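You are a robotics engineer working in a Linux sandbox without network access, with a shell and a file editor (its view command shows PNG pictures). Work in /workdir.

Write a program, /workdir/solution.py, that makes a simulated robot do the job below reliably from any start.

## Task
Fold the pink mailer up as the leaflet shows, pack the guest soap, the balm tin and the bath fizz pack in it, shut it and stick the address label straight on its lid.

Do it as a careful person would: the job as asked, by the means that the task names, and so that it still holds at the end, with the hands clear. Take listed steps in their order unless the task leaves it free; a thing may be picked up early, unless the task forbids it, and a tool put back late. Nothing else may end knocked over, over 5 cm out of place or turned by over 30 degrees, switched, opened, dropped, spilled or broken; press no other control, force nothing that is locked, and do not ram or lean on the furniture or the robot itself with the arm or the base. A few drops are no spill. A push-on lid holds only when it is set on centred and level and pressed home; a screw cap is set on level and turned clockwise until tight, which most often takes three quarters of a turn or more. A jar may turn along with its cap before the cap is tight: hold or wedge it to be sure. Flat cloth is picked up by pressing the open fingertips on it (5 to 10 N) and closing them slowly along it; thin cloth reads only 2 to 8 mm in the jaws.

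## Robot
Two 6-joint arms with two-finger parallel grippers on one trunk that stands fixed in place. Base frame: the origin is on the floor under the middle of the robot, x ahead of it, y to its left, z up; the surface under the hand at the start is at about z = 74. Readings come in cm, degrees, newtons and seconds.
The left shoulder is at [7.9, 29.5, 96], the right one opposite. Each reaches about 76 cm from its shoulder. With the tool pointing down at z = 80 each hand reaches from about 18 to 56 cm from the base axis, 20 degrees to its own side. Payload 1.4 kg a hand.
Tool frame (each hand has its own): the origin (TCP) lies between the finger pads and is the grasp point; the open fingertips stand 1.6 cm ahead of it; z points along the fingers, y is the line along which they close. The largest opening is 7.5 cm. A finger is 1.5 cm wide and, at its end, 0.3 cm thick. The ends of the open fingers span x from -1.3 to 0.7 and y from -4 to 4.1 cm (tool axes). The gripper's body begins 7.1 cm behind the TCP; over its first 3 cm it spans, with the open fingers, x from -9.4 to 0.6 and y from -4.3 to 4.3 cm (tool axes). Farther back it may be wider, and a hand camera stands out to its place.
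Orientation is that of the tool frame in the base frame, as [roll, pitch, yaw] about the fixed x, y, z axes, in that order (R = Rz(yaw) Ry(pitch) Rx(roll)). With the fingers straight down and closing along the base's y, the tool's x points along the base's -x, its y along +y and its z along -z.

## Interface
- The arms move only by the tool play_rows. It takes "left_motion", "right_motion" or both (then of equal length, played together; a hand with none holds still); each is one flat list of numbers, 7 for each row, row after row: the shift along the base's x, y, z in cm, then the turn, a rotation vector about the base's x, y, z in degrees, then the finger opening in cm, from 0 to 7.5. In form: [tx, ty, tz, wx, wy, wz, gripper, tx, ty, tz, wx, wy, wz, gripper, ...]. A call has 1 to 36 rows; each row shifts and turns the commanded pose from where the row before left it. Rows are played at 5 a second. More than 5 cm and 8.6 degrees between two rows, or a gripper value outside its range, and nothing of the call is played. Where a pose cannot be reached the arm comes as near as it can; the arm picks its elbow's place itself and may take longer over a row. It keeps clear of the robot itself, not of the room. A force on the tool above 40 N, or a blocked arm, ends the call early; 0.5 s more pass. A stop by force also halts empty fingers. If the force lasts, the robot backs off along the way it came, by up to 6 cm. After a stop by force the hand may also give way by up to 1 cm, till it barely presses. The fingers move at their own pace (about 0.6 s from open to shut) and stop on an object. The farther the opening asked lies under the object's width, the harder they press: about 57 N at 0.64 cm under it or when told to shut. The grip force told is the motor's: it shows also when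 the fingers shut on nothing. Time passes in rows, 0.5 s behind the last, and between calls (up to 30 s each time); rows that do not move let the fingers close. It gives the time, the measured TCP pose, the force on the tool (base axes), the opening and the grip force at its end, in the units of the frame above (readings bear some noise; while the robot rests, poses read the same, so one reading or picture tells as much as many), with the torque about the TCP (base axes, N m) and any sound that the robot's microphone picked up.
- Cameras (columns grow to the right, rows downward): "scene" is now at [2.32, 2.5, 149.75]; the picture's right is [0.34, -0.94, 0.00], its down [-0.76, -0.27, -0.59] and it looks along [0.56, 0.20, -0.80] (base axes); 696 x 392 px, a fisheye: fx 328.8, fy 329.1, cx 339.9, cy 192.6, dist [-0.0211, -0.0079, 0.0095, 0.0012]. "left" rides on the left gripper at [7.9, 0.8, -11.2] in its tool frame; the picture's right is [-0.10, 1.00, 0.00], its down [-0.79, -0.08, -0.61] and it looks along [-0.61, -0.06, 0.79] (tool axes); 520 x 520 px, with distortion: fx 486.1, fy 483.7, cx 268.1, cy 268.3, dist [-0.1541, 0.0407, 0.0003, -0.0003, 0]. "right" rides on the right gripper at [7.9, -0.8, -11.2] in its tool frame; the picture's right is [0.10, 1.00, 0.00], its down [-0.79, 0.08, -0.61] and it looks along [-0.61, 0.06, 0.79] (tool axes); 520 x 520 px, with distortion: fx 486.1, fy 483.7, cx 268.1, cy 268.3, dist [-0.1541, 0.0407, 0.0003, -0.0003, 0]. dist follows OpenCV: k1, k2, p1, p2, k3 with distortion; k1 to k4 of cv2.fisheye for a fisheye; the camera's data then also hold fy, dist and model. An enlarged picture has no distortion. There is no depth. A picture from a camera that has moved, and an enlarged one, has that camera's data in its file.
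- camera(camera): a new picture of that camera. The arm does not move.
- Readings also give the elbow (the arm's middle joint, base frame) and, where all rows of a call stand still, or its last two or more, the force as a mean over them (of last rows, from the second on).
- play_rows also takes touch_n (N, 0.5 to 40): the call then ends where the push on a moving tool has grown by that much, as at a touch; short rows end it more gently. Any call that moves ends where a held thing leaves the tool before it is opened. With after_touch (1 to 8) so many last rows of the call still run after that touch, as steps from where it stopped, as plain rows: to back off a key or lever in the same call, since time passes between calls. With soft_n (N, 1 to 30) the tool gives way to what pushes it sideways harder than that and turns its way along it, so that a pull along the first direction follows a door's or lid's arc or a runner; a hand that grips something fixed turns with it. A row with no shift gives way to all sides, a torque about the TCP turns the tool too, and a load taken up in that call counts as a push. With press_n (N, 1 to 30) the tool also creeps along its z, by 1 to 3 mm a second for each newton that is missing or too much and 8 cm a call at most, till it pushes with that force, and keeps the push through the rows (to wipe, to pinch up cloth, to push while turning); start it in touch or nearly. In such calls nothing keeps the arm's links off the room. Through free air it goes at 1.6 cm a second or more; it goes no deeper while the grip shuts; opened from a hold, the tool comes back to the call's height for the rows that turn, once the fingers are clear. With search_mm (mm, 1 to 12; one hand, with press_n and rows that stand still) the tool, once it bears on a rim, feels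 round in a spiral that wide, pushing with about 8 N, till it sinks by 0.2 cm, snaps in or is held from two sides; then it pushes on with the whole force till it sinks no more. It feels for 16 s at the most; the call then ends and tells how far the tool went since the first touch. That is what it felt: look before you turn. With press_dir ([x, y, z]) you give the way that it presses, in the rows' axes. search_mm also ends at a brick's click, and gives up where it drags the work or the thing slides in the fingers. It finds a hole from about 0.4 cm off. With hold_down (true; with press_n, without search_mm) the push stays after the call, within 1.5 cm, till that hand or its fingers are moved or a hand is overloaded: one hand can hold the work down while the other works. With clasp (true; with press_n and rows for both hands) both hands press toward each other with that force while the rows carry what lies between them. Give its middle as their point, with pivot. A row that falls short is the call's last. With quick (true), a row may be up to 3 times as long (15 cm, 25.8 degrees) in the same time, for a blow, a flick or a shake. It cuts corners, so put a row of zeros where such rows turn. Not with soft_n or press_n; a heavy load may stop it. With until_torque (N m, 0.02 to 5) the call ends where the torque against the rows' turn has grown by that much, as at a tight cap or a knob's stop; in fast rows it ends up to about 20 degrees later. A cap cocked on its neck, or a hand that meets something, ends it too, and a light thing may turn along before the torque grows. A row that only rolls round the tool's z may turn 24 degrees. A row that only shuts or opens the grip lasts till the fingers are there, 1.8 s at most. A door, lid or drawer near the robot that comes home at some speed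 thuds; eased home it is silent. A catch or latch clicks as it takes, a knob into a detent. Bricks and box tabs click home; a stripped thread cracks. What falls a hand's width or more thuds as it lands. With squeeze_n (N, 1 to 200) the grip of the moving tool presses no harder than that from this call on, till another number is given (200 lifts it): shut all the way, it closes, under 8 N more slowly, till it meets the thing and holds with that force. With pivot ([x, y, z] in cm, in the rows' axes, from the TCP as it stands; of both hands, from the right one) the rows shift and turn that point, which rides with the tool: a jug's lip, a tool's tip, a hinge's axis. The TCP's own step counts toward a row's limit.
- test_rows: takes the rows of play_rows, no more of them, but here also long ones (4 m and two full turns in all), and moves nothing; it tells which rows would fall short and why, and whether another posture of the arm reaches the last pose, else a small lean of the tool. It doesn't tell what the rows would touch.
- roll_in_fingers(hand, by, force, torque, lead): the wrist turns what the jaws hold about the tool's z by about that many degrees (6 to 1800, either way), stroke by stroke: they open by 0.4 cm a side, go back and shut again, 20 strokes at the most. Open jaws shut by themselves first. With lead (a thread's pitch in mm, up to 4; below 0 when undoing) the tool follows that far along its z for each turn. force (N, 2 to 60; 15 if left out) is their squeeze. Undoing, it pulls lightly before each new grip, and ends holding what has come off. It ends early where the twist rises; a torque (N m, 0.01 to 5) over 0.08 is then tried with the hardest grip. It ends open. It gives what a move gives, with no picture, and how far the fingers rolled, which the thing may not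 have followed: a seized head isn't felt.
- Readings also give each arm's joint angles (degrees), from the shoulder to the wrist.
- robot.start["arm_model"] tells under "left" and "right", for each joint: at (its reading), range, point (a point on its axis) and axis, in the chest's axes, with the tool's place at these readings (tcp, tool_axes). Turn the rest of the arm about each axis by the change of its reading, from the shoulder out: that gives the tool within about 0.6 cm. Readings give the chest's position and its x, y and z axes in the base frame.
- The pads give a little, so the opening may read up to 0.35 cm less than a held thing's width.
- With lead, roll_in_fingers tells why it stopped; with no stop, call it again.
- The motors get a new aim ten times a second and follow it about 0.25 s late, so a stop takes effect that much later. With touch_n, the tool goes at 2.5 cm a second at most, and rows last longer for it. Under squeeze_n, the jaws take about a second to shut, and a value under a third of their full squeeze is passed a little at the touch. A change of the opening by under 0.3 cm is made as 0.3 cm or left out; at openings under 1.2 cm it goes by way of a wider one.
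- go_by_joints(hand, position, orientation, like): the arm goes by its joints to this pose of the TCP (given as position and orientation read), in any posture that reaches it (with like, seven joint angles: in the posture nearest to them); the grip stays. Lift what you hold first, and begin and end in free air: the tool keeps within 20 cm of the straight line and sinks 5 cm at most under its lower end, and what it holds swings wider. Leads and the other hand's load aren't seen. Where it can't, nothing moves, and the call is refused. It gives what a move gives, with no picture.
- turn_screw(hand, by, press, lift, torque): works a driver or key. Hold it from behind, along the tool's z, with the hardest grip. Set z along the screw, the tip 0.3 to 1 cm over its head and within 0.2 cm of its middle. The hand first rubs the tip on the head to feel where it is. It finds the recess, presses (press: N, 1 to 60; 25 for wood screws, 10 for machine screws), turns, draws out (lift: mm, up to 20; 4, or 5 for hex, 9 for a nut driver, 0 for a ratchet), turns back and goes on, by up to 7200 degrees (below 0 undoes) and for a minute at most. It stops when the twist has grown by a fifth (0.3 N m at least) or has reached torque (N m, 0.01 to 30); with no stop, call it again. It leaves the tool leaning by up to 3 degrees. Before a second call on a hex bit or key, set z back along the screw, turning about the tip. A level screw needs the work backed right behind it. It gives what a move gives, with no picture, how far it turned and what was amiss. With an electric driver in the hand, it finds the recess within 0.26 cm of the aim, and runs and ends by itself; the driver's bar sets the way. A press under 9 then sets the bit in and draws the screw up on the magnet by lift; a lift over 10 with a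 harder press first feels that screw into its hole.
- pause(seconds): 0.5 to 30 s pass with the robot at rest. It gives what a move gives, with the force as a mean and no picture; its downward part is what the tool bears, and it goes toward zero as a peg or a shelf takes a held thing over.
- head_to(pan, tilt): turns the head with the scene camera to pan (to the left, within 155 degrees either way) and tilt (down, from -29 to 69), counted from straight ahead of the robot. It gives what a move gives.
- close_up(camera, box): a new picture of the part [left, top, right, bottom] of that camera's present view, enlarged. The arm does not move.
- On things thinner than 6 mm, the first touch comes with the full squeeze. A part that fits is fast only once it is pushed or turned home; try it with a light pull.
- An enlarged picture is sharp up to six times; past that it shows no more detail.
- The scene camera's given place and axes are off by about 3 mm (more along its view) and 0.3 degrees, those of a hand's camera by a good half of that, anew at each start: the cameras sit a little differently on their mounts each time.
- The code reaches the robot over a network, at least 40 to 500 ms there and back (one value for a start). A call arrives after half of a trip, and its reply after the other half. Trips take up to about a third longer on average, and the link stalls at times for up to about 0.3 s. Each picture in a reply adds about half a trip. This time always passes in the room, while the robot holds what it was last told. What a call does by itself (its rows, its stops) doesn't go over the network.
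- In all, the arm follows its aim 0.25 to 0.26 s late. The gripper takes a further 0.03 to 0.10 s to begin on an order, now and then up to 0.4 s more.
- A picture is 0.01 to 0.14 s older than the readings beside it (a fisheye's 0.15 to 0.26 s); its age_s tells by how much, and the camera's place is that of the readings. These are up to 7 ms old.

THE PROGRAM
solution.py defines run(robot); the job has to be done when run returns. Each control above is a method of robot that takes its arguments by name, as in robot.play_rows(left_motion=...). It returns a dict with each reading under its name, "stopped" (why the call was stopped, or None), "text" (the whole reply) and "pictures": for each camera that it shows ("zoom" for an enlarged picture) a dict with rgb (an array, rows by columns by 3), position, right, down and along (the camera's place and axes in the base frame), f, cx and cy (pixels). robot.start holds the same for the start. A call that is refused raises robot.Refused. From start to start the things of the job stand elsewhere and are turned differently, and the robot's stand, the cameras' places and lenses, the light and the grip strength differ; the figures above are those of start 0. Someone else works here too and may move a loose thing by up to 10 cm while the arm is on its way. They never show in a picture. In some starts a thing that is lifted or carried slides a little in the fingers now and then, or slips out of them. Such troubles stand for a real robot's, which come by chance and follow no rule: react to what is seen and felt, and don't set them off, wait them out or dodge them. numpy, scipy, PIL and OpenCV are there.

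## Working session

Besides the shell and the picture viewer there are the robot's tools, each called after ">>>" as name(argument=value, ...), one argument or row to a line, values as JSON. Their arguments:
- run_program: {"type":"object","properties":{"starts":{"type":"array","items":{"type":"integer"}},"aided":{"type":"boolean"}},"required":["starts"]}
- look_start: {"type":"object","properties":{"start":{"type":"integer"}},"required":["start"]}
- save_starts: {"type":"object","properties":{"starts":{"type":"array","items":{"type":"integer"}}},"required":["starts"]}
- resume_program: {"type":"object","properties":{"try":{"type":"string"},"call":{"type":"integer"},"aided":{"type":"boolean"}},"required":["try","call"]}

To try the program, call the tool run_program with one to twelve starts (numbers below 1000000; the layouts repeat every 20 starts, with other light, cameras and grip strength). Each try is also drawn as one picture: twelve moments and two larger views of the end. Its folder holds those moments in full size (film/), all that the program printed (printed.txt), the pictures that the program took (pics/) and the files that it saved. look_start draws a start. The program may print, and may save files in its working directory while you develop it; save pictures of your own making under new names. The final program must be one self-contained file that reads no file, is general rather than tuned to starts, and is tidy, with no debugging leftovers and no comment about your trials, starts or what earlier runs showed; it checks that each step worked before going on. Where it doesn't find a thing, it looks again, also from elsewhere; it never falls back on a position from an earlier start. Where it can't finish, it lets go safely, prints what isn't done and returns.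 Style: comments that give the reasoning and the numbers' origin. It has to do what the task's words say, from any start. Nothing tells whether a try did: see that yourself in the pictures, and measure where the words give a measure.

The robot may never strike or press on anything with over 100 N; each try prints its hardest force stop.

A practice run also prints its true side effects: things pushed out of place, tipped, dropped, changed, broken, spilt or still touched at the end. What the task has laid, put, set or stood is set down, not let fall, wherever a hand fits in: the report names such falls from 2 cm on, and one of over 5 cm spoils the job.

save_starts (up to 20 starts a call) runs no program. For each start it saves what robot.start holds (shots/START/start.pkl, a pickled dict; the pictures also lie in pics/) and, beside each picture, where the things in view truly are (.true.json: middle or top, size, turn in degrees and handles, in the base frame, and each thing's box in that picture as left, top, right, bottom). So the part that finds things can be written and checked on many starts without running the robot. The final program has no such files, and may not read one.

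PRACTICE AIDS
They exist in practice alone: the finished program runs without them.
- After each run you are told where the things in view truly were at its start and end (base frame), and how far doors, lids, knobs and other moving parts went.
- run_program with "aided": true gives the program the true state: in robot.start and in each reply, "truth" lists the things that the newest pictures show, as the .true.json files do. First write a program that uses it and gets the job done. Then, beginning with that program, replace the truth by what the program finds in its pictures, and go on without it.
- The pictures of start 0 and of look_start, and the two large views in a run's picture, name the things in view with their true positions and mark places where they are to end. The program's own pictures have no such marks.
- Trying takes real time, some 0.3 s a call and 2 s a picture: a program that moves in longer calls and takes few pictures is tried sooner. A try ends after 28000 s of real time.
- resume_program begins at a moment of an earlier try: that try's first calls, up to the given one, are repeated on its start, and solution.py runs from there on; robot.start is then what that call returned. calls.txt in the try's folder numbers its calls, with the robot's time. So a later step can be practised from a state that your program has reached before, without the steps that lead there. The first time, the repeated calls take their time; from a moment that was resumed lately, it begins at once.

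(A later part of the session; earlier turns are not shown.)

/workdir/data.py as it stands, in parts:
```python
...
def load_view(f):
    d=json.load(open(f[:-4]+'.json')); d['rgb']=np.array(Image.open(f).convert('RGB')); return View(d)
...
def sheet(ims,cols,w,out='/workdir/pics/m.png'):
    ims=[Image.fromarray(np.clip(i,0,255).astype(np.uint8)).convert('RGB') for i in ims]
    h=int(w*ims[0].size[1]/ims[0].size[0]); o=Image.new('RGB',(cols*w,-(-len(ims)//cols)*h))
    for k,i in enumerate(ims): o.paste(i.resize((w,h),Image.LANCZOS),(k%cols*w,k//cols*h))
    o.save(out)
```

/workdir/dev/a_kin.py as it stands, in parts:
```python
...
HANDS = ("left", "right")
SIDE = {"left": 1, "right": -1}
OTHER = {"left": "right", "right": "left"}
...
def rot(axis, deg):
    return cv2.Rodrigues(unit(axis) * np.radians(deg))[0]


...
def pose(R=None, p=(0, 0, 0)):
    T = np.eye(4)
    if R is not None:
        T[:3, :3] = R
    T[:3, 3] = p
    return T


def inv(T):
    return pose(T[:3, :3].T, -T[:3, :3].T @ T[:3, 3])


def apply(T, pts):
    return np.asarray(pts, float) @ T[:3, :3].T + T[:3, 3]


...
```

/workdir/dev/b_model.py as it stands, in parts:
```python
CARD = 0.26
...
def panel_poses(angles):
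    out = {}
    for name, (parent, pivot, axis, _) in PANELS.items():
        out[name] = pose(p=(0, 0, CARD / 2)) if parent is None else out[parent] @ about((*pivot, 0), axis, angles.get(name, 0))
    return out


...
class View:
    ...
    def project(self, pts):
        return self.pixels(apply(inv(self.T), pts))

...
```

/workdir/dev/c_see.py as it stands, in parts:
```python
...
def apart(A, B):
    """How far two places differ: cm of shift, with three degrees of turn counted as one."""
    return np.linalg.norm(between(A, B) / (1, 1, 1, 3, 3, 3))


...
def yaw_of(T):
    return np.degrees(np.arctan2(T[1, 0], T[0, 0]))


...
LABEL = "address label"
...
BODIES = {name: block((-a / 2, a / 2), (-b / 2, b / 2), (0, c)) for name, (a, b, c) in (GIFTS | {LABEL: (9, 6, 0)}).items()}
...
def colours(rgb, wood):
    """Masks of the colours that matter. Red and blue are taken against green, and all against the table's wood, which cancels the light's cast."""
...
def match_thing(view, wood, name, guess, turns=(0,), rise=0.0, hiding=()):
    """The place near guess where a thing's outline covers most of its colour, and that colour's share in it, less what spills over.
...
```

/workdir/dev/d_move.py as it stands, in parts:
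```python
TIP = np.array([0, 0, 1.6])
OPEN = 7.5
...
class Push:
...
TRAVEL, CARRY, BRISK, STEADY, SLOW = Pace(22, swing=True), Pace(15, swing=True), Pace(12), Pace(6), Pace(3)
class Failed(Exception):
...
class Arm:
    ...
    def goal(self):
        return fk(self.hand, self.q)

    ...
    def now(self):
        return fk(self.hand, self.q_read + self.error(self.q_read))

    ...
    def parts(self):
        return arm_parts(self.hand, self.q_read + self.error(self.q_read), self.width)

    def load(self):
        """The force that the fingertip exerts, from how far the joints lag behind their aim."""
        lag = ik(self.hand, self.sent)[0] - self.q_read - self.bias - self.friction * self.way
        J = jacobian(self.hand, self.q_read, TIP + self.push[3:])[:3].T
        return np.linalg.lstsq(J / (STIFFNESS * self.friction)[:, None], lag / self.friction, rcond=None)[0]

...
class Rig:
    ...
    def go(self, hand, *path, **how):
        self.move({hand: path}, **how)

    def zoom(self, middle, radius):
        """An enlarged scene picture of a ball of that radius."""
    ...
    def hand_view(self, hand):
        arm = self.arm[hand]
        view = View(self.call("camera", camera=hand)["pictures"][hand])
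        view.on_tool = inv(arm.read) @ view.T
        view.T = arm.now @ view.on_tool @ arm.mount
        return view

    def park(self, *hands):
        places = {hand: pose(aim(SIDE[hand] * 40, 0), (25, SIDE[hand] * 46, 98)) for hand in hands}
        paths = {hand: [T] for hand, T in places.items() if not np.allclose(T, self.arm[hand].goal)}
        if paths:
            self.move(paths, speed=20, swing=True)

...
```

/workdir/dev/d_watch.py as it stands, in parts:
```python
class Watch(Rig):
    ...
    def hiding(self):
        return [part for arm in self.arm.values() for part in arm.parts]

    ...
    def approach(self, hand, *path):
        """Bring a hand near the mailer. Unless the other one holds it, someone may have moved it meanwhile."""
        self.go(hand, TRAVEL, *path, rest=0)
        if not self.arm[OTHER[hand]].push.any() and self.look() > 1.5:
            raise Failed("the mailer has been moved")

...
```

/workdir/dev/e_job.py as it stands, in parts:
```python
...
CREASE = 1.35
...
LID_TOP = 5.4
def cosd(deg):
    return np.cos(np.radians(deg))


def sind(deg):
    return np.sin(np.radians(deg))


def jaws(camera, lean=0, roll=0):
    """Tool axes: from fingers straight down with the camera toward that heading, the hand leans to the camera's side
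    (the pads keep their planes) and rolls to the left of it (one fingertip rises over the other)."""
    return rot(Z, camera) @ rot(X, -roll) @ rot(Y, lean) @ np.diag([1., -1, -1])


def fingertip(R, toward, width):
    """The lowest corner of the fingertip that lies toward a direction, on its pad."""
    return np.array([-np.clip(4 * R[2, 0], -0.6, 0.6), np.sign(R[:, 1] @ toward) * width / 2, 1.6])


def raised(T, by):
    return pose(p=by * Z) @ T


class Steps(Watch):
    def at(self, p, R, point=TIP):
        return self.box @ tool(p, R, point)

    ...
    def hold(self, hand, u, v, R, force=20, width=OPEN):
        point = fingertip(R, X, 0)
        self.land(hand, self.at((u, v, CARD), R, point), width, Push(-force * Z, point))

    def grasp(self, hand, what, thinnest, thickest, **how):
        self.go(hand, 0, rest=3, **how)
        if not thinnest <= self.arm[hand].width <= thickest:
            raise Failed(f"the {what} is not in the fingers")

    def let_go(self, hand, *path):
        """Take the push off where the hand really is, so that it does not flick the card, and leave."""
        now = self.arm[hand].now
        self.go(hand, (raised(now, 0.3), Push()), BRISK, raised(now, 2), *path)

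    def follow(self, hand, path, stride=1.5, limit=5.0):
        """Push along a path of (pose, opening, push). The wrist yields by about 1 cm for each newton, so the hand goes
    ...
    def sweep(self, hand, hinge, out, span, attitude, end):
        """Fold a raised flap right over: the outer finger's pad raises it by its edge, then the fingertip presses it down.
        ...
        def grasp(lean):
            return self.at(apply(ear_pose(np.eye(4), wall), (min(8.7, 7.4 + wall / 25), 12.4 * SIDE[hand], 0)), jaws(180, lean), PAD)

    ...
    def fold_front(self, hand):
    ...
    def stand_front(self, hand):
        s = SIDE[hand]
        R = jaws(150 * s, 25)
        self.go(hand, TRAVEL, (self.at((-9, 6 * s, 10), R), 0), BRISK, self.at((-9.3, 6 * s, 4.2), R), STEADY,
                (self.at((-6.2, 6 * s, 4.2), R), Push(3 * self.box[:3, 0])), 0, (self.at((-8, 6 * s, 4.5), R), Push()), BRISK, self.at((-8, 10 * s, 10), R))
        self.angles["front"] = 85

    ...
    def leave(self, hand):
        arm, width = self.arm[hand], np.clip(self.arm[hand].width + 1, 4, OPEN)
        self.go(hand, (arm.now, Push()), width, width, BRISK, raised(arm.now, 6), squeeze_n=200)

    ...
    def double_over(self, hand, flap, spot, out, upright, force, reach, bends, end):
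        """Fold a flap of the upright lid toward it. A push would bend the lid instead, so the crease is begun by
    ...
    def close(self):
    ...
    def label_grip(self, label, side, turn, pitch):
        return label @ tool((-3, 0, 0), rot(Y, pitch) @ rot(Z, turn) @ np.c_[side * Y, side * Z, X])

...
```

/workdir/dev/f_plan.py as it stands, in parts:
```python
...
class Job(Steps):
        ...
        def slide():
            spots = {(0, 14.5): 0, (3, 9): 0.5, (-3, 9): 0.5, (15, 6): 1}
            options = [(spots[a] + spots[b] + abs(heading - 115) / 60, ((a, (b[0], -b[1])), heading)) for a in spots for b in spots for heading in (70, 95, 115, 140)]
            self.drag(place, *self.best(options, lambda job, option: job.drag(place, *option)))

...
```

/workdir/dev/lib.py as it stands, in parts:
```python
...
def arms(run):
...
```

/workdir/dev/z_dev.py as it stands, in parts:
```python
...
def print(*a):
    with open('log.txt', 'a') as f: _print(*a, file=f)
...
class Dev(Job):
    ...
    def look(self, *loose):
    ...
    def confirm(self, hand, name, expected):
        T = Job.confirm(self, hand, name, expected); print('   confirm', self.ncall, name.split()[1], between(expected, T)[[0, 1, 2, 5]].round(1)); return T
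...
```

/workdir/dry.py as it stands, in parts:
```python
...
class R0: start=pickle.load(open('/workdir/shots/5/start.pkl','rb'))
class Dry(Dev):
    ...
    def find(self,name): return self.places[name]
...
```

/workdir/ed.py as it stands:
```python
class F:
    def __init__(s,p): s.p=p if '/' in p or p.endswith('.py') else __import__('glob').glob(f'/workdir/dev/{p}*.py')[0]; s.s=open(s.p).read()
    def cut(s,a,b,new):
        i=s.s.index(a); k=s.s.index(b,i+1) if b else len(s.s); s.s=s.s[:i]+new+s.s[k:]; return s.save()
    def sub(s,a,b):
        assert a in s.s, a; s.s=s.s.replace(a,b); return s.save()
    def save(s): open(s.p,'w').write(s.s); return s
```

View /workdir/pics/m.png

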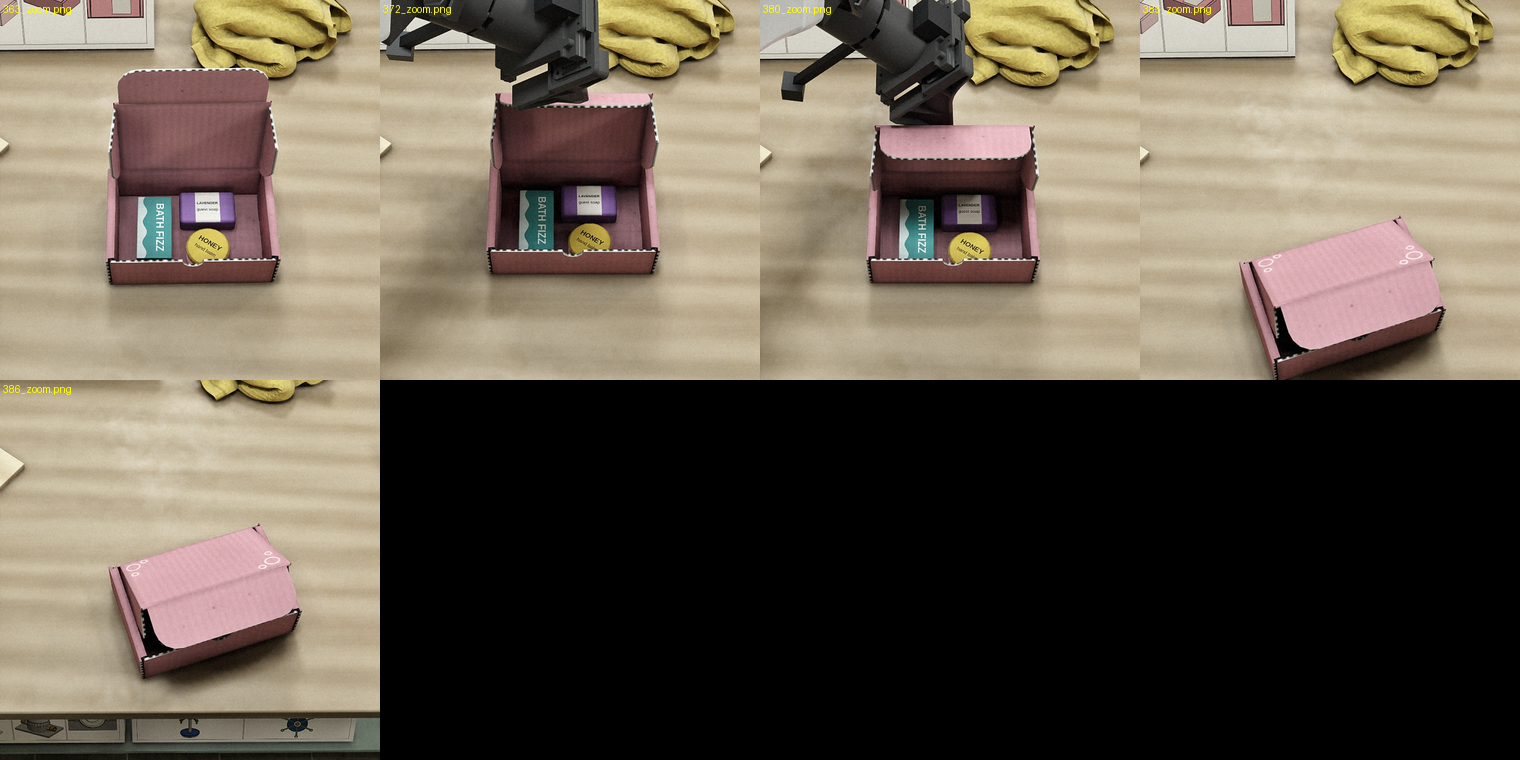

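```bash
cd /workdir; ./P 100_start11 186 191; ./P 100_start11 211 216;  ./P 100_start3 208 210 3 500
```

```text
186 r[-0.1 -4.7 4.7] e[ 0.2 -0. -0.2] f[-0.2 0.9 -3.3] w4.9/0 box[1.1 0.2 0.1] 2/0 Ri=19 Rt=87
187 r[-0.5 -5.3 1.8] e[-0.2 0.2 -0.5] f[-2.4 -2. 0.6] w3.6/1 box[1.1 0.2 0.1] 2/0 Ri=52 Ro=88 Rt=96
188 r[-0.6 -5.8 1. ] e[-0.3 0.4 -0.5] f[-2.8 -2.5 3. ] w3.0/1 box[1.1 0.1 0.1] 2/0 Ri=61
189 r[-0.8 -8.4 1.3] e[-0.5 0.1 -0.7] f[-1.7 -1.2 4.7] w1.6/8 box[ 0.8 -0.5 0.2] 1/0 Ri=98 Rt=74
   !! 190 ['heard: click, click']
190 r[-1.5 -8.8 -0.1] e[-1.2 -0.3 -0.7] f[ 0. -0.3 -19.1] w0.9/10 box[ 0.8 -0.5 0.1] 1/0 Rt=82
191 r[-0.7 -8.8 7.4] e[ 0.3 -0. 0.1] f[-1.5 -0.1 2. ] w2.5/0 box[ 0.8 -0.5 0.1] 1/0
211 l[-0.9 6.2 0.9] e[-0.6 0. -0.6] f[-0.9 1.5 -1.3] w2.9/1 box[ 0.5 -0.7 0.1] -1/0 Li=61
212 l[-0.7 8.2 1.4] e[-0.4 -0.3 -0.6] f[-2.4 1.9 5.4] w1.7/7 box[ 0.4 -0.6 0.2] -1/0 Li=92 Lt=78
213 l[-1.3 8.2 -0.3] e[-1. -0.3 -0.9] f[ -0.8 1.1 -16.7] w1.7/10 box[ 0.4 -0.6 0.1] -1/0 Li=96 Lt=75
214 l[-0.4 8.2 7.4] e[0.4 0.1 0.4] f[-0.8 -0.4 0.6] w2.5/0 box[ 0.4 -0.7 0.1] -1/0 Li=101 Lt=78
   !! 215 ['heard: click, click']
215 l[-0.4 8.6 5.4] e[-0.4 0.3 -0.2] f[-0.3 -0.4 -9.9] w0.0/42 box[ 0.4 -0.7 0.1] -1/0 Li=99 Lt=80
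216 l[0.1 8.8 7.8] e[-0. 0.2 0.1] f[-0.5 -0.1 0.3] w0.0/42 box[ 0.4 -0.7 0.1] -1/0
208 r[-0.6 -5.9 1.1] e[-0.3 0.3 -0.4] f[ 0.5 -0.8 -2.9] w2.9/1 box[1.5 1.1 0.1] 4/0 Ri=59
209 r[-0.7 -8. 1.6] e[-0.4 0.5 -0.4] f[-0. -1.3 1.1] w1.9/6 box[1.3 0.8 0.3] 2/1 Ri=87 Rt=80
   !! 210 ['stopped in row 7 (right hand): the force on the tool passed its limit at 40 N (the readings are from after the stop); the commanded pose is now the measured one']
210 r[-1.1 -7.8 0.3] e[-0.8 0.7 -0.3] f[ 3.2 0.6 -23. ] w1.8/8 box[1.3 0.8 0.1] 2/0 Ri=94 Rt=76Traceback (most recent call last):
  File "/workdir/mont.py", line 14, in <module>
    mont(sys.argv[4:],sys.argv[1],int(sys.argv[2]),int(sys.argv[3]) or None)
    ~~~~^^^^^^^^^^^^^^^^^^^^^^^^^^^^^^^^^^^^^^^^^^^^^^^^^^^^^^^^^^^^^^^^^^^^
  File "/workdir/mont.py", line 6, in mont
    W=max(i.width for i in ims);H=max(i.height for i in ims)
ValueError: max() iterable argument is empty
```

View /workdir/pics/m.png

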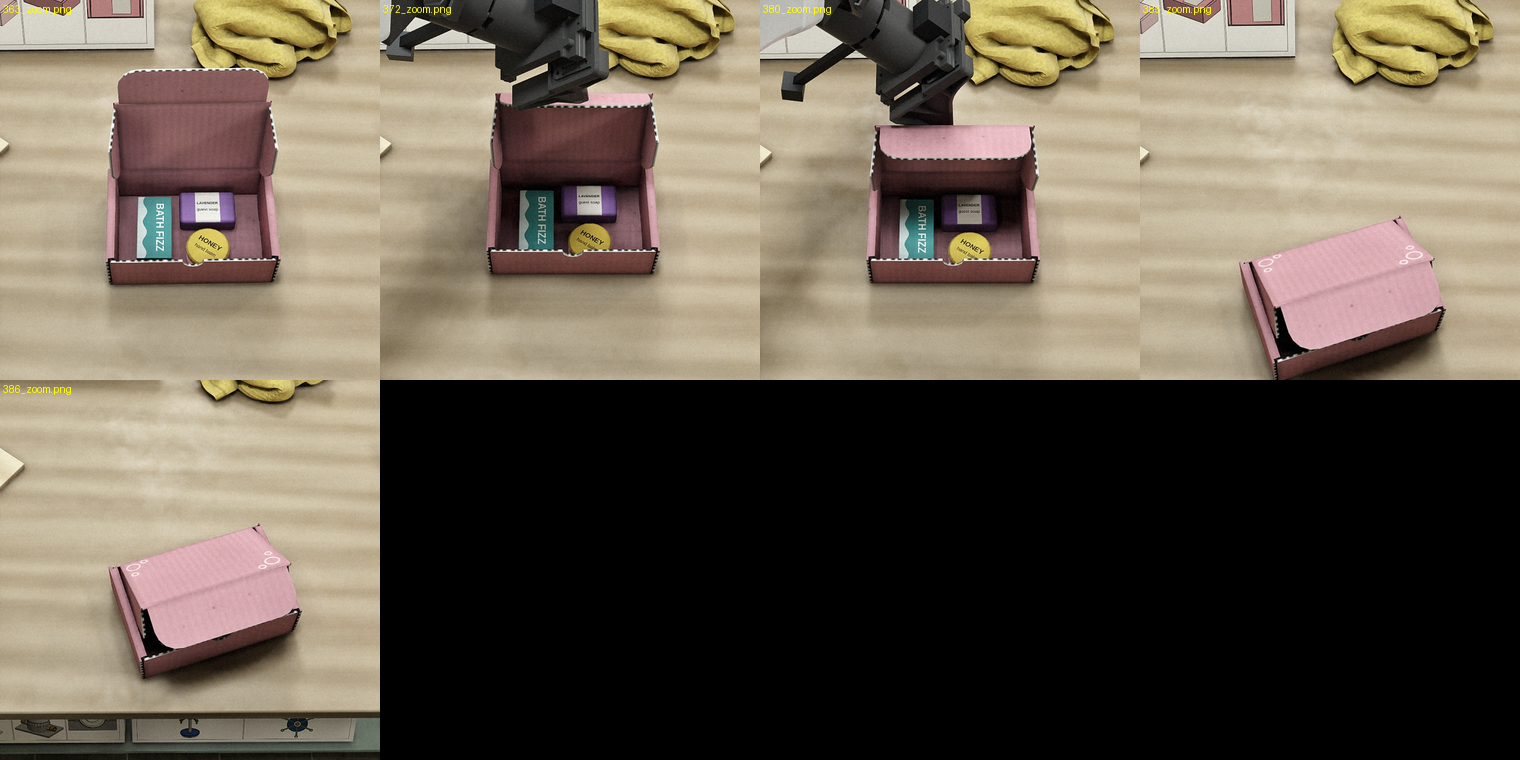

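```bash
cd /workdir; ls runs | tail -20 | tr '\n' ' '; cut -c1-170 runs/098*/log.txt | sed -E 's/ r\[[-0-9 ]+\] f/ f/; s/ (F|B|[LR][BF]e)[=~][0-9]+//g' | tail -14; cat data.py tlook.py
```

```text
094_start11 095_start11 096_start0 096_start19 096_start2 096_start8 097_start19 098_start0 099_start12 099_start13 099_start18 099_start19 099_start3 099_start5 099_start7 099_start8 100_start11 100_start3 100_start5 100_start8 182 l[ 0.5 12.5 7.1] e[ 0.8 -0.3 0.6] f[-0.3 -1.3 -1.5] w1.7/0 box[-0. -0. 0.1] -1/0 Li=9 Lo=49 Lt=36 Ri=98 Ro=90 Rt=82
183 l[0.3 9.3 8.3] e[ 0.6 -0.7 0.6] f[-0.8 -0.5 -0.7] w3.8/0 box[-0. -0. 0.1] -1/0 Li=7 Lo=74 Lt=32 Ri=98 Ro=90 Rt=82
184 l[0.1 6.4 8. ] e[ 0.4 -0.4 0.2] f[-0. -1.6 -2.7] w5.1/0 box[-0.1 -0. 0.1] -1/0 Li=8 Lo=90 Lt=37 Ri=98 Ro=90 Rt=82
185 l[0. 5. 5.4] e[ 0.3 0.2 -0.4] f[-1.8 -0.1 -0.1] w5.1/0 box[-0.1 -0. 0.1] -1/0 Li=12 Lo=90 Lt=80 Ri=98 Ro=90 Rt=82
186 l[-0.2 5.1 2.7] e[ 0.1 0. -0.3] f[-2.2 1.4 -0.1] w4.0/1 box[-0.1 -0. 0.1] -1/0 Li=33 Lo=90 Lt=100 Ri=98 Ro=90 Rt=82
187 l[-0.3 6. 1. ] e[-0. -0.2 -0.5] f[-2.9 2.2 2.1] w2.9/0 box[-0.1 -0. 0.1] -1/0 Li=57 Lo=90 Lt=99 Ri=98 Ro=90 Rt=82
188 l[-0.4 8.5 1. ] e[-0.1 0. -1. ] f[-2. 0.7 3.4] w0.9/40 box[-0.1 -0. 0.2] 0/1 Li=108 Lo=90 Lt=72 Ri=97 Ro=90 Rt=83
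189 l[-1. 8.5 0.4] e[-0.7 0. -0.2] f[ 0.3 0.6 -18.3] w0.9/40 box[-0.1 -0. 0.1] 0/0 Li=108 Lo=90 Lt=72 Ri=98 Ro=90 Rt=83
190 l[-0.1 8.3 7.4] e[ 0.3 -0.2 0.2] f[-1.4 0.4 1.8] w2.5/0 box[-0.1 -0. 0.1] 0/0 Li=104 Lo=90 Lt=75 Ri=98 Ro=90 Rt=83
   !! 191 ['heard: click, click']
191 l[-0.1 8.4 5.4] e[-0.1 0. -0.1] f[ -0.3 0.2 -10.5] w0.0/44 box[-0.1 -0. 0.1] 0/0 Li=95 Lo=90 Lt=86 Ri=98 Ro=90 Rt=83
192 l[0.7 8.2 7.9] e[ 0.3 -0.2 0.2] f[-1.3 0.4 1.3] w0.0/44 box[-0.1 -0. 0.1] 0/0 Li=94 Lo=90 Lt=85 Ri=98 Ro=90 Rt=83
193 @ 228 box[-0.1 -0. 0.1] 0/0 Li=94 Lo=90 Lt=85 Ri=98 Ro=90 Rt=83
== walls done: call 193 t 417.5
"""offline data: exec(open('data.py').read())"""
import sys,glob
_argv=sys.argv; sys.argv=['x']; exec(open('/workdir/dry.py').read().split("if __name__")[0]); sys.argv=_argv
from PIL import Image, ImageDraw
def load_view(f):
    d=json.load(open(f[:-4]+'.json')); d['rgb']=np.array(Image.open(f).convert('RGB')); return View(d)
def pname(n): return n[12:].replace(' wall','').replace('lid wing','wing').replace(' flap','')
def looks(run):
    """(picture, job with arms, true box, true angles, fresh angle names) for each look of a run"""
    d=f'/workdir/runs/{run}'
    j=Dry(R0); j.load(sorted(glob.glob(d+'/ck_*.pkl'),key=os.path.getmtime)[-1])
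    arms=[]
    with open(d+'/arms.pkl','rb') as f:
        try:
            while 1: arms.append(pickle.load(f))
        except EOFError: pass
    tr={n:t for n,p,t in map(json.loads,open(d+'/truths.jsonl'))}
    LONG={v:pname('pink mailer '+k) for k,v in SHORT.items()}
    for l in open(d+'/log.txt'):
        m=re.match(r'(\d+) @\S* (\d+) ',l)
        if not m: continue
        n=int(m[1]); t={x['name']:x for x in tr.get(n) or []}
        a=[x for x in arms if x[0]<n]
        if 'pink mailer' not in t or not a: continue
        for h in HANDS: j.arm[h].__dict__.update(a[-1][1][h])
        ang=dict.fromkeys(PANELS,0.)
        for k,v in re.findall(r'(tuck flap|\w+)[=~](-?\d+)',l): ang[LONG.get(k,'tuck')]=float(v)
        fresh=[pname(k) for k,x in t.items() if 'now' in x]
        ang|={pname(k):x['now'] for k,x in t.items() if 'now' in x}
        v=load_view(glob.glob(f'{d}/pics/{m[2]}_zoom.png')[0]); v.T=v.T@j.scene_mount
        b=t['pink mailer']; j.truth=t
        yield m[2],v,j,level(*b['centre'][:2],j.table,b['yaw']+90),ang,fresh
def sheet(ims,cols,w,out='/workdir/pics/m.png'):
    ims=[Image.fromarray(np.clip(i,0,255).astype(np.uint8)).convert('RGB') for i in ims]
    h=int(w*ims[0].size[1]/ims[0].size[0]); o=Image.new('RGB',(cols*w,-(-len(ims)//cols)*h))
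    for k,i in enumerate(ims): o.paste(i.resize((w,h),Image.LANCZOS),(k%cols*w,k//cols*h))
    o.save(out)
exec(open('/workdir/data.py').read())
rng=np.random.default_rng(0); ims=[]
for run in sys.argv[1:]:
    prev=None; E=[]; out=[]; t0=time.time(); fix=None
    for n,v,j,B,ang,fresh in looks(run):
        wood=np.median(j.scene.sample(j.scene.project(np.array([[(x,y,74) for x in range(28,56,2) for y in (-30,-26,26,30)]])))[0],0)
        loose=[k for k in PANELS if abs(ang[k]-(prev or ang)[k])>3]; prior=dict(ang); prior.update({k:ang[k]+rng.normal()*10 for k in loose}); prev=ang
        L=Likeness(v,wood,[p for h,a in j.arm.items() for p in arm_parts(h,a.q_read+a.error(a.q_read),a.width)])
        b,a=L.fit(B@level(*rng.normal(size=2)*2,0,rng.normal()*8),prior,loose)
        e=np.r_[b[:2,3]-B[:2,3],yaw_of(b)-yaw_of(B)]; E.append(e)
        bad=[f"{k}:{ang[k]:.0f}>{a[k]:.0f}" for k in loose if abs(a[k]-ang[k])>4]
        if bad or np.linalg.norm((e-E[0])/(1,1,4))>.45:
            out.append(f'  {n} {e.round(1)} '+' '.join(bad))
            im=L.view.rgb.copy(); d=L.drawing(b,a); im[cv2.morphologyEx(d,cv2.MORPH_GRADIENT,np.ones((2,2)))>0]=(0,0,255); ims.append(im)
    E=np.array(E); print(run,len(E),'mean',E.mean(0),'sd',E.std(0),f'{(time.time()-t0)/len(E):.1f}s'); [print(o) for o in out]
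if ims: sheet(ims[:8],4,340)
```

```bash
cd /workdir; cat >> data.py <<'E'
def at_call(run,n,ck=None):
    """job (arms as at call n) and the view taken by call n, and its truth"""
    d=f'/workdir/runs/{run}'; j=Dry(R0)
    cks=[(pickle.load(open(f,'rb'))['ncall'],f) for f in glob.glob(d+'/ck_*.pkl')]; j.load(max(c for c in cks if c[0]<=n)[1])
    with open(d+'/arms.pkl','rb') as f:
        try:
            while (x:=pickle.load(f))[0]<n:
                for h in HANDS: j.arm[h].__dict__.update(x[1][h])
                j.box=x[2]
        except EOFError: pass
    _,p,t=[x for x in map(json.loads,open(d+'/truths.jsonl')) if x[0]==n][0]
    v=load_view(f'{d}/pics/{p}'); cam=p[4:-4]
    if cam in HANDS: a=j.arm[cam]; v.T=a.now@inv(a.read)@v.T@a.mount
    else: v.T=v.T@j.scene_mount
    return j,v,{x['name']:x for x in t or []}
def outline(im,v,pts,c=(255,0,0)):
    cv2.polylines(im,[cv2.convexHull(v.project(pts).astype(np.float32)).astype(np.int32)],True,c,1); return im
E
cat > /tmp/a.py <<'E'
exec(open('/workdir/data.py').read())
j,v,t=at_call('100_start11',343); P=j.places[LABEL]; print(P[:3,3],yaw_of(P),t[LABEL])
Q,s=match_thing(v,j.wood['right'],LABEL,P,rise=.3,hiding=j.arm['right'].parts[:4]); print(Q[:3,3],yaw_of(Q),s)
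im=outline(outline(v.rgb.copy(),v,apply(P,BODIES[LABEL])),v,apply(Q,BODIES[LABEL]),(0,0,255))
m=colours(v.rgb,j.wood['right'])[LABEL]
j2,v2,t2=at_call('100_start11',347)
sheet([im,np.dstack([m*255]*3),cv2.resize(v2.rgb,(520,520))],3,500)
E
python3 /tmp/a.py
```

```text
[ 50.78 -42.88  81.48] 12.0 {'name': 'address label', 'centre': [50.7, -42.9, 81.5], 'size': [6.0, 9.0, 0.0], 'yaw': -78.0, 'tilt': 0, 'foot_top_z': [81.4, 81.6]}
[ 48.31 -41.94  82.48] 31.5 0.38392118522975105
```

View /workdir/pics/m.png

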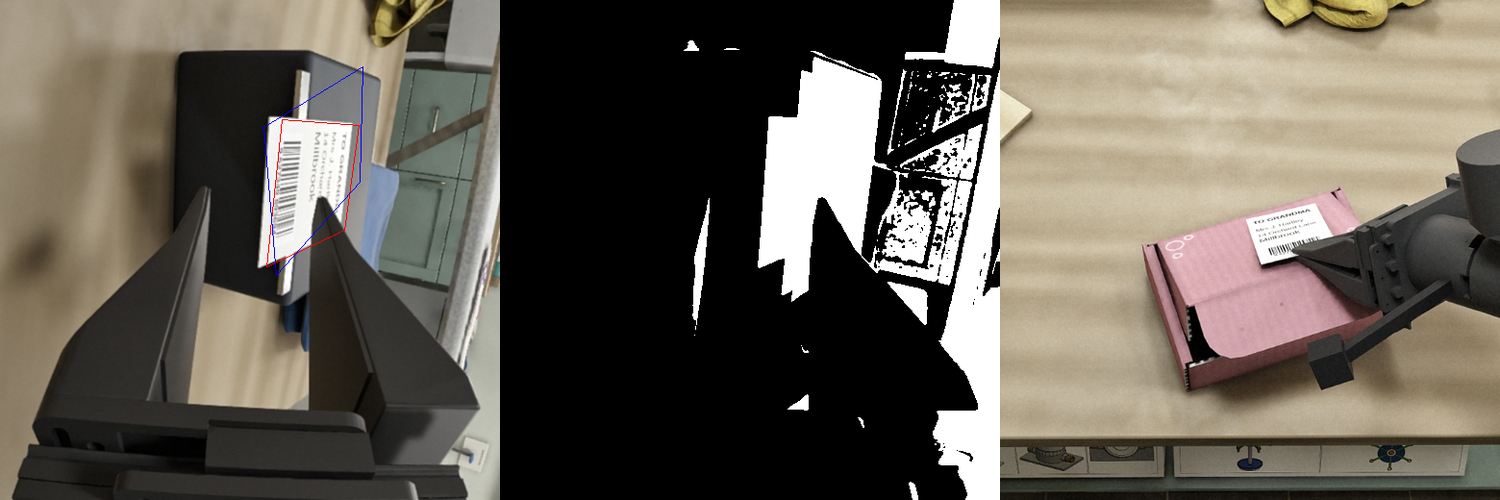

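```bash
cd /workdir; cp -r dev dev_bak_100
python3 - <<'E'
from ed import F
e=F('e_')
e.cut('    def sweep(','    def fold_back_ear','''    def sweep(self, hand, hinge, out, span, attitude, start, end):
        """Fold a raised flap right over: the outer finger's pad raises it by its edge, then the fingertip presses it down.
        For each angle of the flap, attitude gives the tool's axes, the opening and how far the fingertip reaches past the edge."""
        def spoke(angle):
            return out * cosd(angle) + Z * sind(angle)

        def step(angle):
            R, width, overlap = attitude(angle)
            point, length, slope = fingertip(R, out, width), 5.35, 90 - np.degrees(np.arcsin(abs(R[2, 1])))
            square = max(angle, min(80, slope + 10))
            tip = length * spoke(angle) - overlap * spoke(max(angle, slope)) + CARD * angle / 180 * Z
            lever = np.interp(angle, (slope - 10, slope + 10), (length, 3.75)) * cosd(square - angle)
            return self.at(hinge + tip, R, point), width, Push(self.box[:3, :3] @ spoke(square + 90) * CREASE * span / lever, point)

        self.follow(hand, [step(angle) for angle in np.arange(start, end + 1, 2.0)])

''')
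e.sub('''lambda angle: (R, 2.6), 170)
''','''lambda angle: (R, 2.6, np.interp(angle, (20, 45, 90), (1.3, 2.2, 1.6))), 22, 170)
        self.let_go(hand, raised(self.arm[hand].goal, 8))
''')
e.cut('    def fold_front(','    def fold_front_ear','''    def fold_front(self, hand):
        s, other = SIDE[hand], OTHER[hand]
        leaning, hinge = jaws(-120 * s, 40, 15 * s), np.array([-5.65, 3.7 * s, 0])

        def attitude(angle):
            lean, roll, width, overlap = (np.interp(angle, (20, 50, 95, 135), marks) for marks in
                                          ((14, 14, 24, 34), (29, 29, 22, 22), (5, 5, 3.5, 2), (1.3, 2.2, 2.2, 1.6)))
            return jaws(87 * s, lean, roll * s), width, overlap

        def on_lid(change):
            lid = panel_poses({"back": self.angles["back"] + change})["lid"]
            return self.at(apply(lid, (14.5, -2 * s, CARD / 2)), leaning, fingertip(leaning, X, 0))

        def under(u, z):
            R, width, _ = attitude(0)
            return self.at((u, hinge[1], z), R, fingertip(R, -X, width)), width

        way = self.at((-11, 15 * s, 9), jaws(90 * s, 25, 8 * s)), under(-11.5, 6), STEADY, under(-11.5, 3)
        if self.angles["front"] < 18:
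            self.approach(other, (raised(on_lid(20), 5), 0))
            self.go(other, BRISK, on_lid(10), SLOW, on_lid(-13))
            self.go(hand, TRAVEL, *way, under(-9.4, 0.8))
            self.go(other, SLOW, on_lid(5), rest=0)
            self.hold(other, 2.2, -0.3 * s, leaning, 24, 0)
        else:
            self.hold(other, 2.2, -0.3 * s, leaning, 24, 0)
            self.go(hand, TRAVEL, *way, under(-11.5, 1.2))
        self.sweep(hand, hinge, -X, 17.2, attitude, max(22, self.angles["front"] - 15), 150)
        self.go(hand, 2, rest=20)
        self.let_go(hand, raised(self.arm[hand].goal, 7))
        self.angles.update({"front": 85, "left front ear": -8, "right front ear": -8})
        self.park(hand)
        self.let_go(other, raised(self.arm[other].now, 9))
        self.park(other)
        self.look("front", "left front ear", "right front ear", "back")

''')
e.cut('    def stand_front','    def hold_wall','''    def stand_front(self, hand, heading=150, lean=25):
        s = SIDE[hand]
        R = jaws(heading * s, lean)
        self.go(hand, TRAVEL, (self.at((-9, 6 * s, 10), R), 0), BRISK, self.at((-9.3, 6 * s, 4.2), R), STEADY,
                (self.at((-6.2, 6 * s, 4.2), R), Push(3 * self.box[:3, 0])), 0, (self.at((-8, 6 * s, 4.5), R), Push()), BRISK, self.at((-8, 10 * s, 10), R))
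        self.angles["front"] = 85

''')
e.cut('    def leave(','    def roll_side','''    def leave(self, hand, width=4):
        arm = self.arm[hand]
        self.go(hand, (arm.now, Push()), width, width, BRISK, raised(arm.now, 6), squeeze_n=200)

''')
e.cut('        self.go(hand, step(7, 2, 0, 2), SLOW','        if self.clicks < clicks + 2','''        self.go(hand, step(7, 2.3, 0, 2), SLOW, step(8.5, 2.8, 0, 0), rest=0, squeeze_n=30)
        self.grasp(hand, "side wall", 0.5, 1.3)
        self.go(hand, 0, 0, SLOW, step(8.5, 2.4, 0, 0, 0, -8), step(8.5, 1.4, 0, 0, 0, -14), rest=4, squeeze_n=8)
        self.go(hand, (arm.now, Push()), 2.5, 2.5, BRISK, raised(arm.now, 7), squeeze_n=200)
''')
e.cut('    def double_over(','    def close(','''    def on_flap(self, spot, out, upright, force):
        """Gives the function that sets a finger on a flap of the upright lid, whose hinge is at spot."""
        axis = np.cross(out, -X)

        def step(finger, angle, turn, width, share, radius, bend=0):
            point = fingertip(upright, finger, width)
            tip = apply(panel_poses(self.angles)["lid"], spot) - bend * X + radius * rot(axis, angle) @ out
            return self.at(tip, rot(axis, turn) @ upright, point), width, Push(share * self.box[:3, :3] @ force, point)

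        return step

    def twist(self, hand, step, start, share):
        """A push on a flap would bend the lid instead, so its crease is begun by a twist; then the outer finger pushes it past square."""
        turn = min(78, start + 10)
        self.approach(hand, step(X, start - 12, min(78, start + 24), 4, 0, 7.5))
        self.go(hand, STEADY, step(X, start - 35, turn, 4, 0, 3.4), step(X, start, turn, 0, 0, 2.8), 0, 0,
                *(step(X, angle, angle, 0, share, 2.8) for angle in np.linspace(min(78, start + 15), 78, 4)), step(X, 80, 78, 3, 0.8, 3), 3, rest=0)
        self.follow(hand, [step(X, angle, 78, 3, 1, 3) for angle in range(90, 111, 4)], limit=2.5)
        self.go(hand, 3, rest=10)

    def fold_wing(self, hand):
        s, wing = SIDE[hand], hand + " wing"
        step = self.on_flap((17.2, s * 7.7, 0), s * Y, jaws(s * 90, 58), (0.5, -3.1 * s, 0))

        def poke(angle):
            turn, width, share, bend = (np.interp(angle, (60, 80, 100, 120, 160), marks) for marks in
                                        ((6, 0, 0, 0, 0), (5, 4.9, 4.5, 3.6, 2), (0.1, 0.3, 0.6, 1, 1), (0, 0.4, 0.4, -0.2, 0)))
            return step(-X, angle, turn, width, share, 2.9, bend)

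        if self.angles[wing] < 45:
            self.twist(hand, step, self.angles[wing], 0)
            self.go(hand, step(X, 70, 70, 3, 0, 3), step(X, 50, 60, 3, 0, 7), BRISK, step(-X, 40, 20, 6, 0, 7))
            self.angles[wing] = 60
            self.look(wing)
        else:
            self.go(hand, TRAVEL, step(-X, 40, 20, 6, 0, 7), rest=0)
        self.go(hand, step(-X, 48, 12, 6, 0, 2.9))
        self.follow(hand, [poke(angle) for angle in range(65, 143, 3)], stride=1.5, limit=2)
        self.angles[wing] = 143
        self.go(hand, SLOW, step(-X, 147, 0, 2.83, 0, 4.9), rest=20)
        self.go(hand, step(-X, 125, 0, OPEN, 0, 7.3), OPEN, BRISK, step(-X, 55, 0, OPEN, 0, 7.3))
        self.angles[wing] = 86
        self.look(wing)

    def on_ridge(self, lid, lean, width, force=0, depth=2, behind=0):
        """The left hand astride the lid's end, its far finger on the lid and its near one on the tuck."""
        upright = jaws(90, 48)
        point = fingertip(upright, X, width)
        spot = apply(panel_poses({"back": 90, "lid": lid})["lid"], (21.96 - depth, 1.5, -CARD / 2 - behind))
        return self.at(spot, rot(-Y, lean) @ upright, point), width, Push(-force * Z, point)

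    def fold_tuck(self):
        step, right = self.on_flap((21.96, -3.8, 0), Z, jaws(-90, 48), (1.3, 0, -4)), self.arm["right"]
        self.twist("right", step, self.angles["tuck"], 1.2)
        self.angles["tuck"] = 115
        self.look("lid", "tuck")
        if apply(right.now, TIP + right.push[3:])[2] > self.table + 16.2:
            raise Failed("the tuck has not bent")
        lid = self.angles["lid"]
        self.go("left", TRAVEL, self.on_ridge(lid, 0, 4.6, 0, -4, 1.2), STEADY, self.on_ridge(lid, 0, 4.6, 0, 1, 1.2),
                SLOW, self.on_ridge(lid, 0, 3.8, 1, 2, 0.4), self.on_ridge(2, 0, 2.9, 1.5))
        back = pose(p=self.box[:3, :3] @ (-4, -2, 0.8)) @ right.now
        self.go("right", (right.now, Push()), STEADY, back, BRISK, pose(p=-6 * self.box[:3, 1]) @ raised(back, 3), rest=0)
        self.park("right")
        self.angles["tuck"] = 127
        self.look("lid", "tuck")

''')
e.cut('    def close(','    def label_grip','''    def close(self):
        step = self.on_ridge
        self.go("left", SLOW, step(2, 0, 2.9, 1.5), STEADY, *(step(lid, lid, 2.9, 1.8 + lid / 70) for lid in range(10, 61, 10)),
                SLOW, step(66, 61, 3.1, 2.6), step(71, 58, 3.4, 2.6))
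        self.angles.update(back=90, lid=90, tuck=89)
        self.go("left", SLOW, step(73, 42, 4.2, 2.6), step(75, 22, 4.6, 3), step(90, 15, 4.6, 4), step(90, 15, 4.6, 12), rest=5)
        self.let_go("left", raised(self.arm["left"].now, 12))
        self.park("left")
        self.look("lid", "tuck")

''')
e.sub('''        self.go("right", TRAVEL, (held(-5, 2), 3.4), rest=2)
        label = self.confirm("right", LABEL, label)
''','''        self.go("right", TRAVEL, (held(-5, 2), 3.4), rest=2)
        if apart(label, self.find(LABEL)) > 1.5:
            raise Failed("the label has been moved")
''')
e.sub('''        spot, arm, R = self.box @ pose(p=(0, -1.8, LID_TOP)), self.arm["right"], jaws(100, 45)
        point = fingertip(R, X, 0)

        def held(rise, z=0):
            return self.label_grip(spot @ pose(p=(7.5 - 7.5 * cosd(rise), 0, 7.5 * sind(rise) + z)), *attitude)
''','''        spot, arm, R = self.box @ LABEL_SPOT, self.arm["right"], jaws(100, 45)
        point, pitch, skew = fingertip(R, X, 0), attitude[-1], np.eye(4)

        def held(rise, z=0):
            return self.label_grip(spot @ pose(p=(7.5 - 7.5 * cosd(rise), 0, 7.5 * sind(rise) + z)) @ inv(skew), *attitude)
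''')
e.sub('''        pitch = attitude[-1]
        self.go("right", CARRY, held(pitch, 6), STEADY, held(pitch, 1.5))
        self.look()
        self.go("right", SLOW, *map(held, np.linspace(pitch, 5, 4)))
''','''        for _ in range(3):
            self.go("right", CARRY, held(pitch, 6), STEADY, held(pitch, 3))
            moved, spot = self.look(), self.box @ LABEL_SPOT
            if moved < 1:
                break
        expected = arm.now @ inv(self.label_grip(np.eye(4), *attitude[:2], 0))
        skew = inv(expected) @ self.confirm("scene", LABEL, expected)
        self.go("right", SLOW, held(pitch, 1.5), *map(held, np.linspace(pitch, 5, 4)))
''')
e.sub('''        self.park("left")
        self.look()
''','''        self.park("left")
        self.look()
        self.places[LABEL] = self.confirm("scene", LABEL, self.box @ LABEL_SPOT)
''')
e.sub('LID_TOP = 5.4','LABEL_SPOT = pose(p=(0, -1.8, 5.4))')
w=F('d_watch')
w.sub('''        if not self.arm[OTHER[hand]].push.any() and self.look() > 1.5:''','''        if self.arm[OTHER[hand]].goal[2, 3] > self.table + 20 and self.look() > 1.5:''')
w.cut('    def confirm(','        if share < 0.35 or','''    def confirm(self, camera, name, expected):
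        """Where a camera sees a thing near its expected place. What the hand's own camera sees is free of the arm's errors."""
        if camera == "scene":
            place, share = match_thing(self.zoom(expected[:3, 3], 9), self.wood[camera], name, expected, hiding=self.hiding())
        else:
            place, share = match_thing(self.hand_view(camera), self.wood[camera], name, expected, rise=0.3, hiding=self.arm[camera].parts[:4])
''')
E
grep -n "self.park(\"left\")" -A2 dev/e_job.py | tail -12
```

```text
409:        self.park("left")
410-        self.look("lid", "tuck")
411-
--
451:        self.park("left")
452-        self.look()
453-        self.places[LABEL] = self.confirm("scene", LABEL, self.box @ LABEL_SPOT)
```

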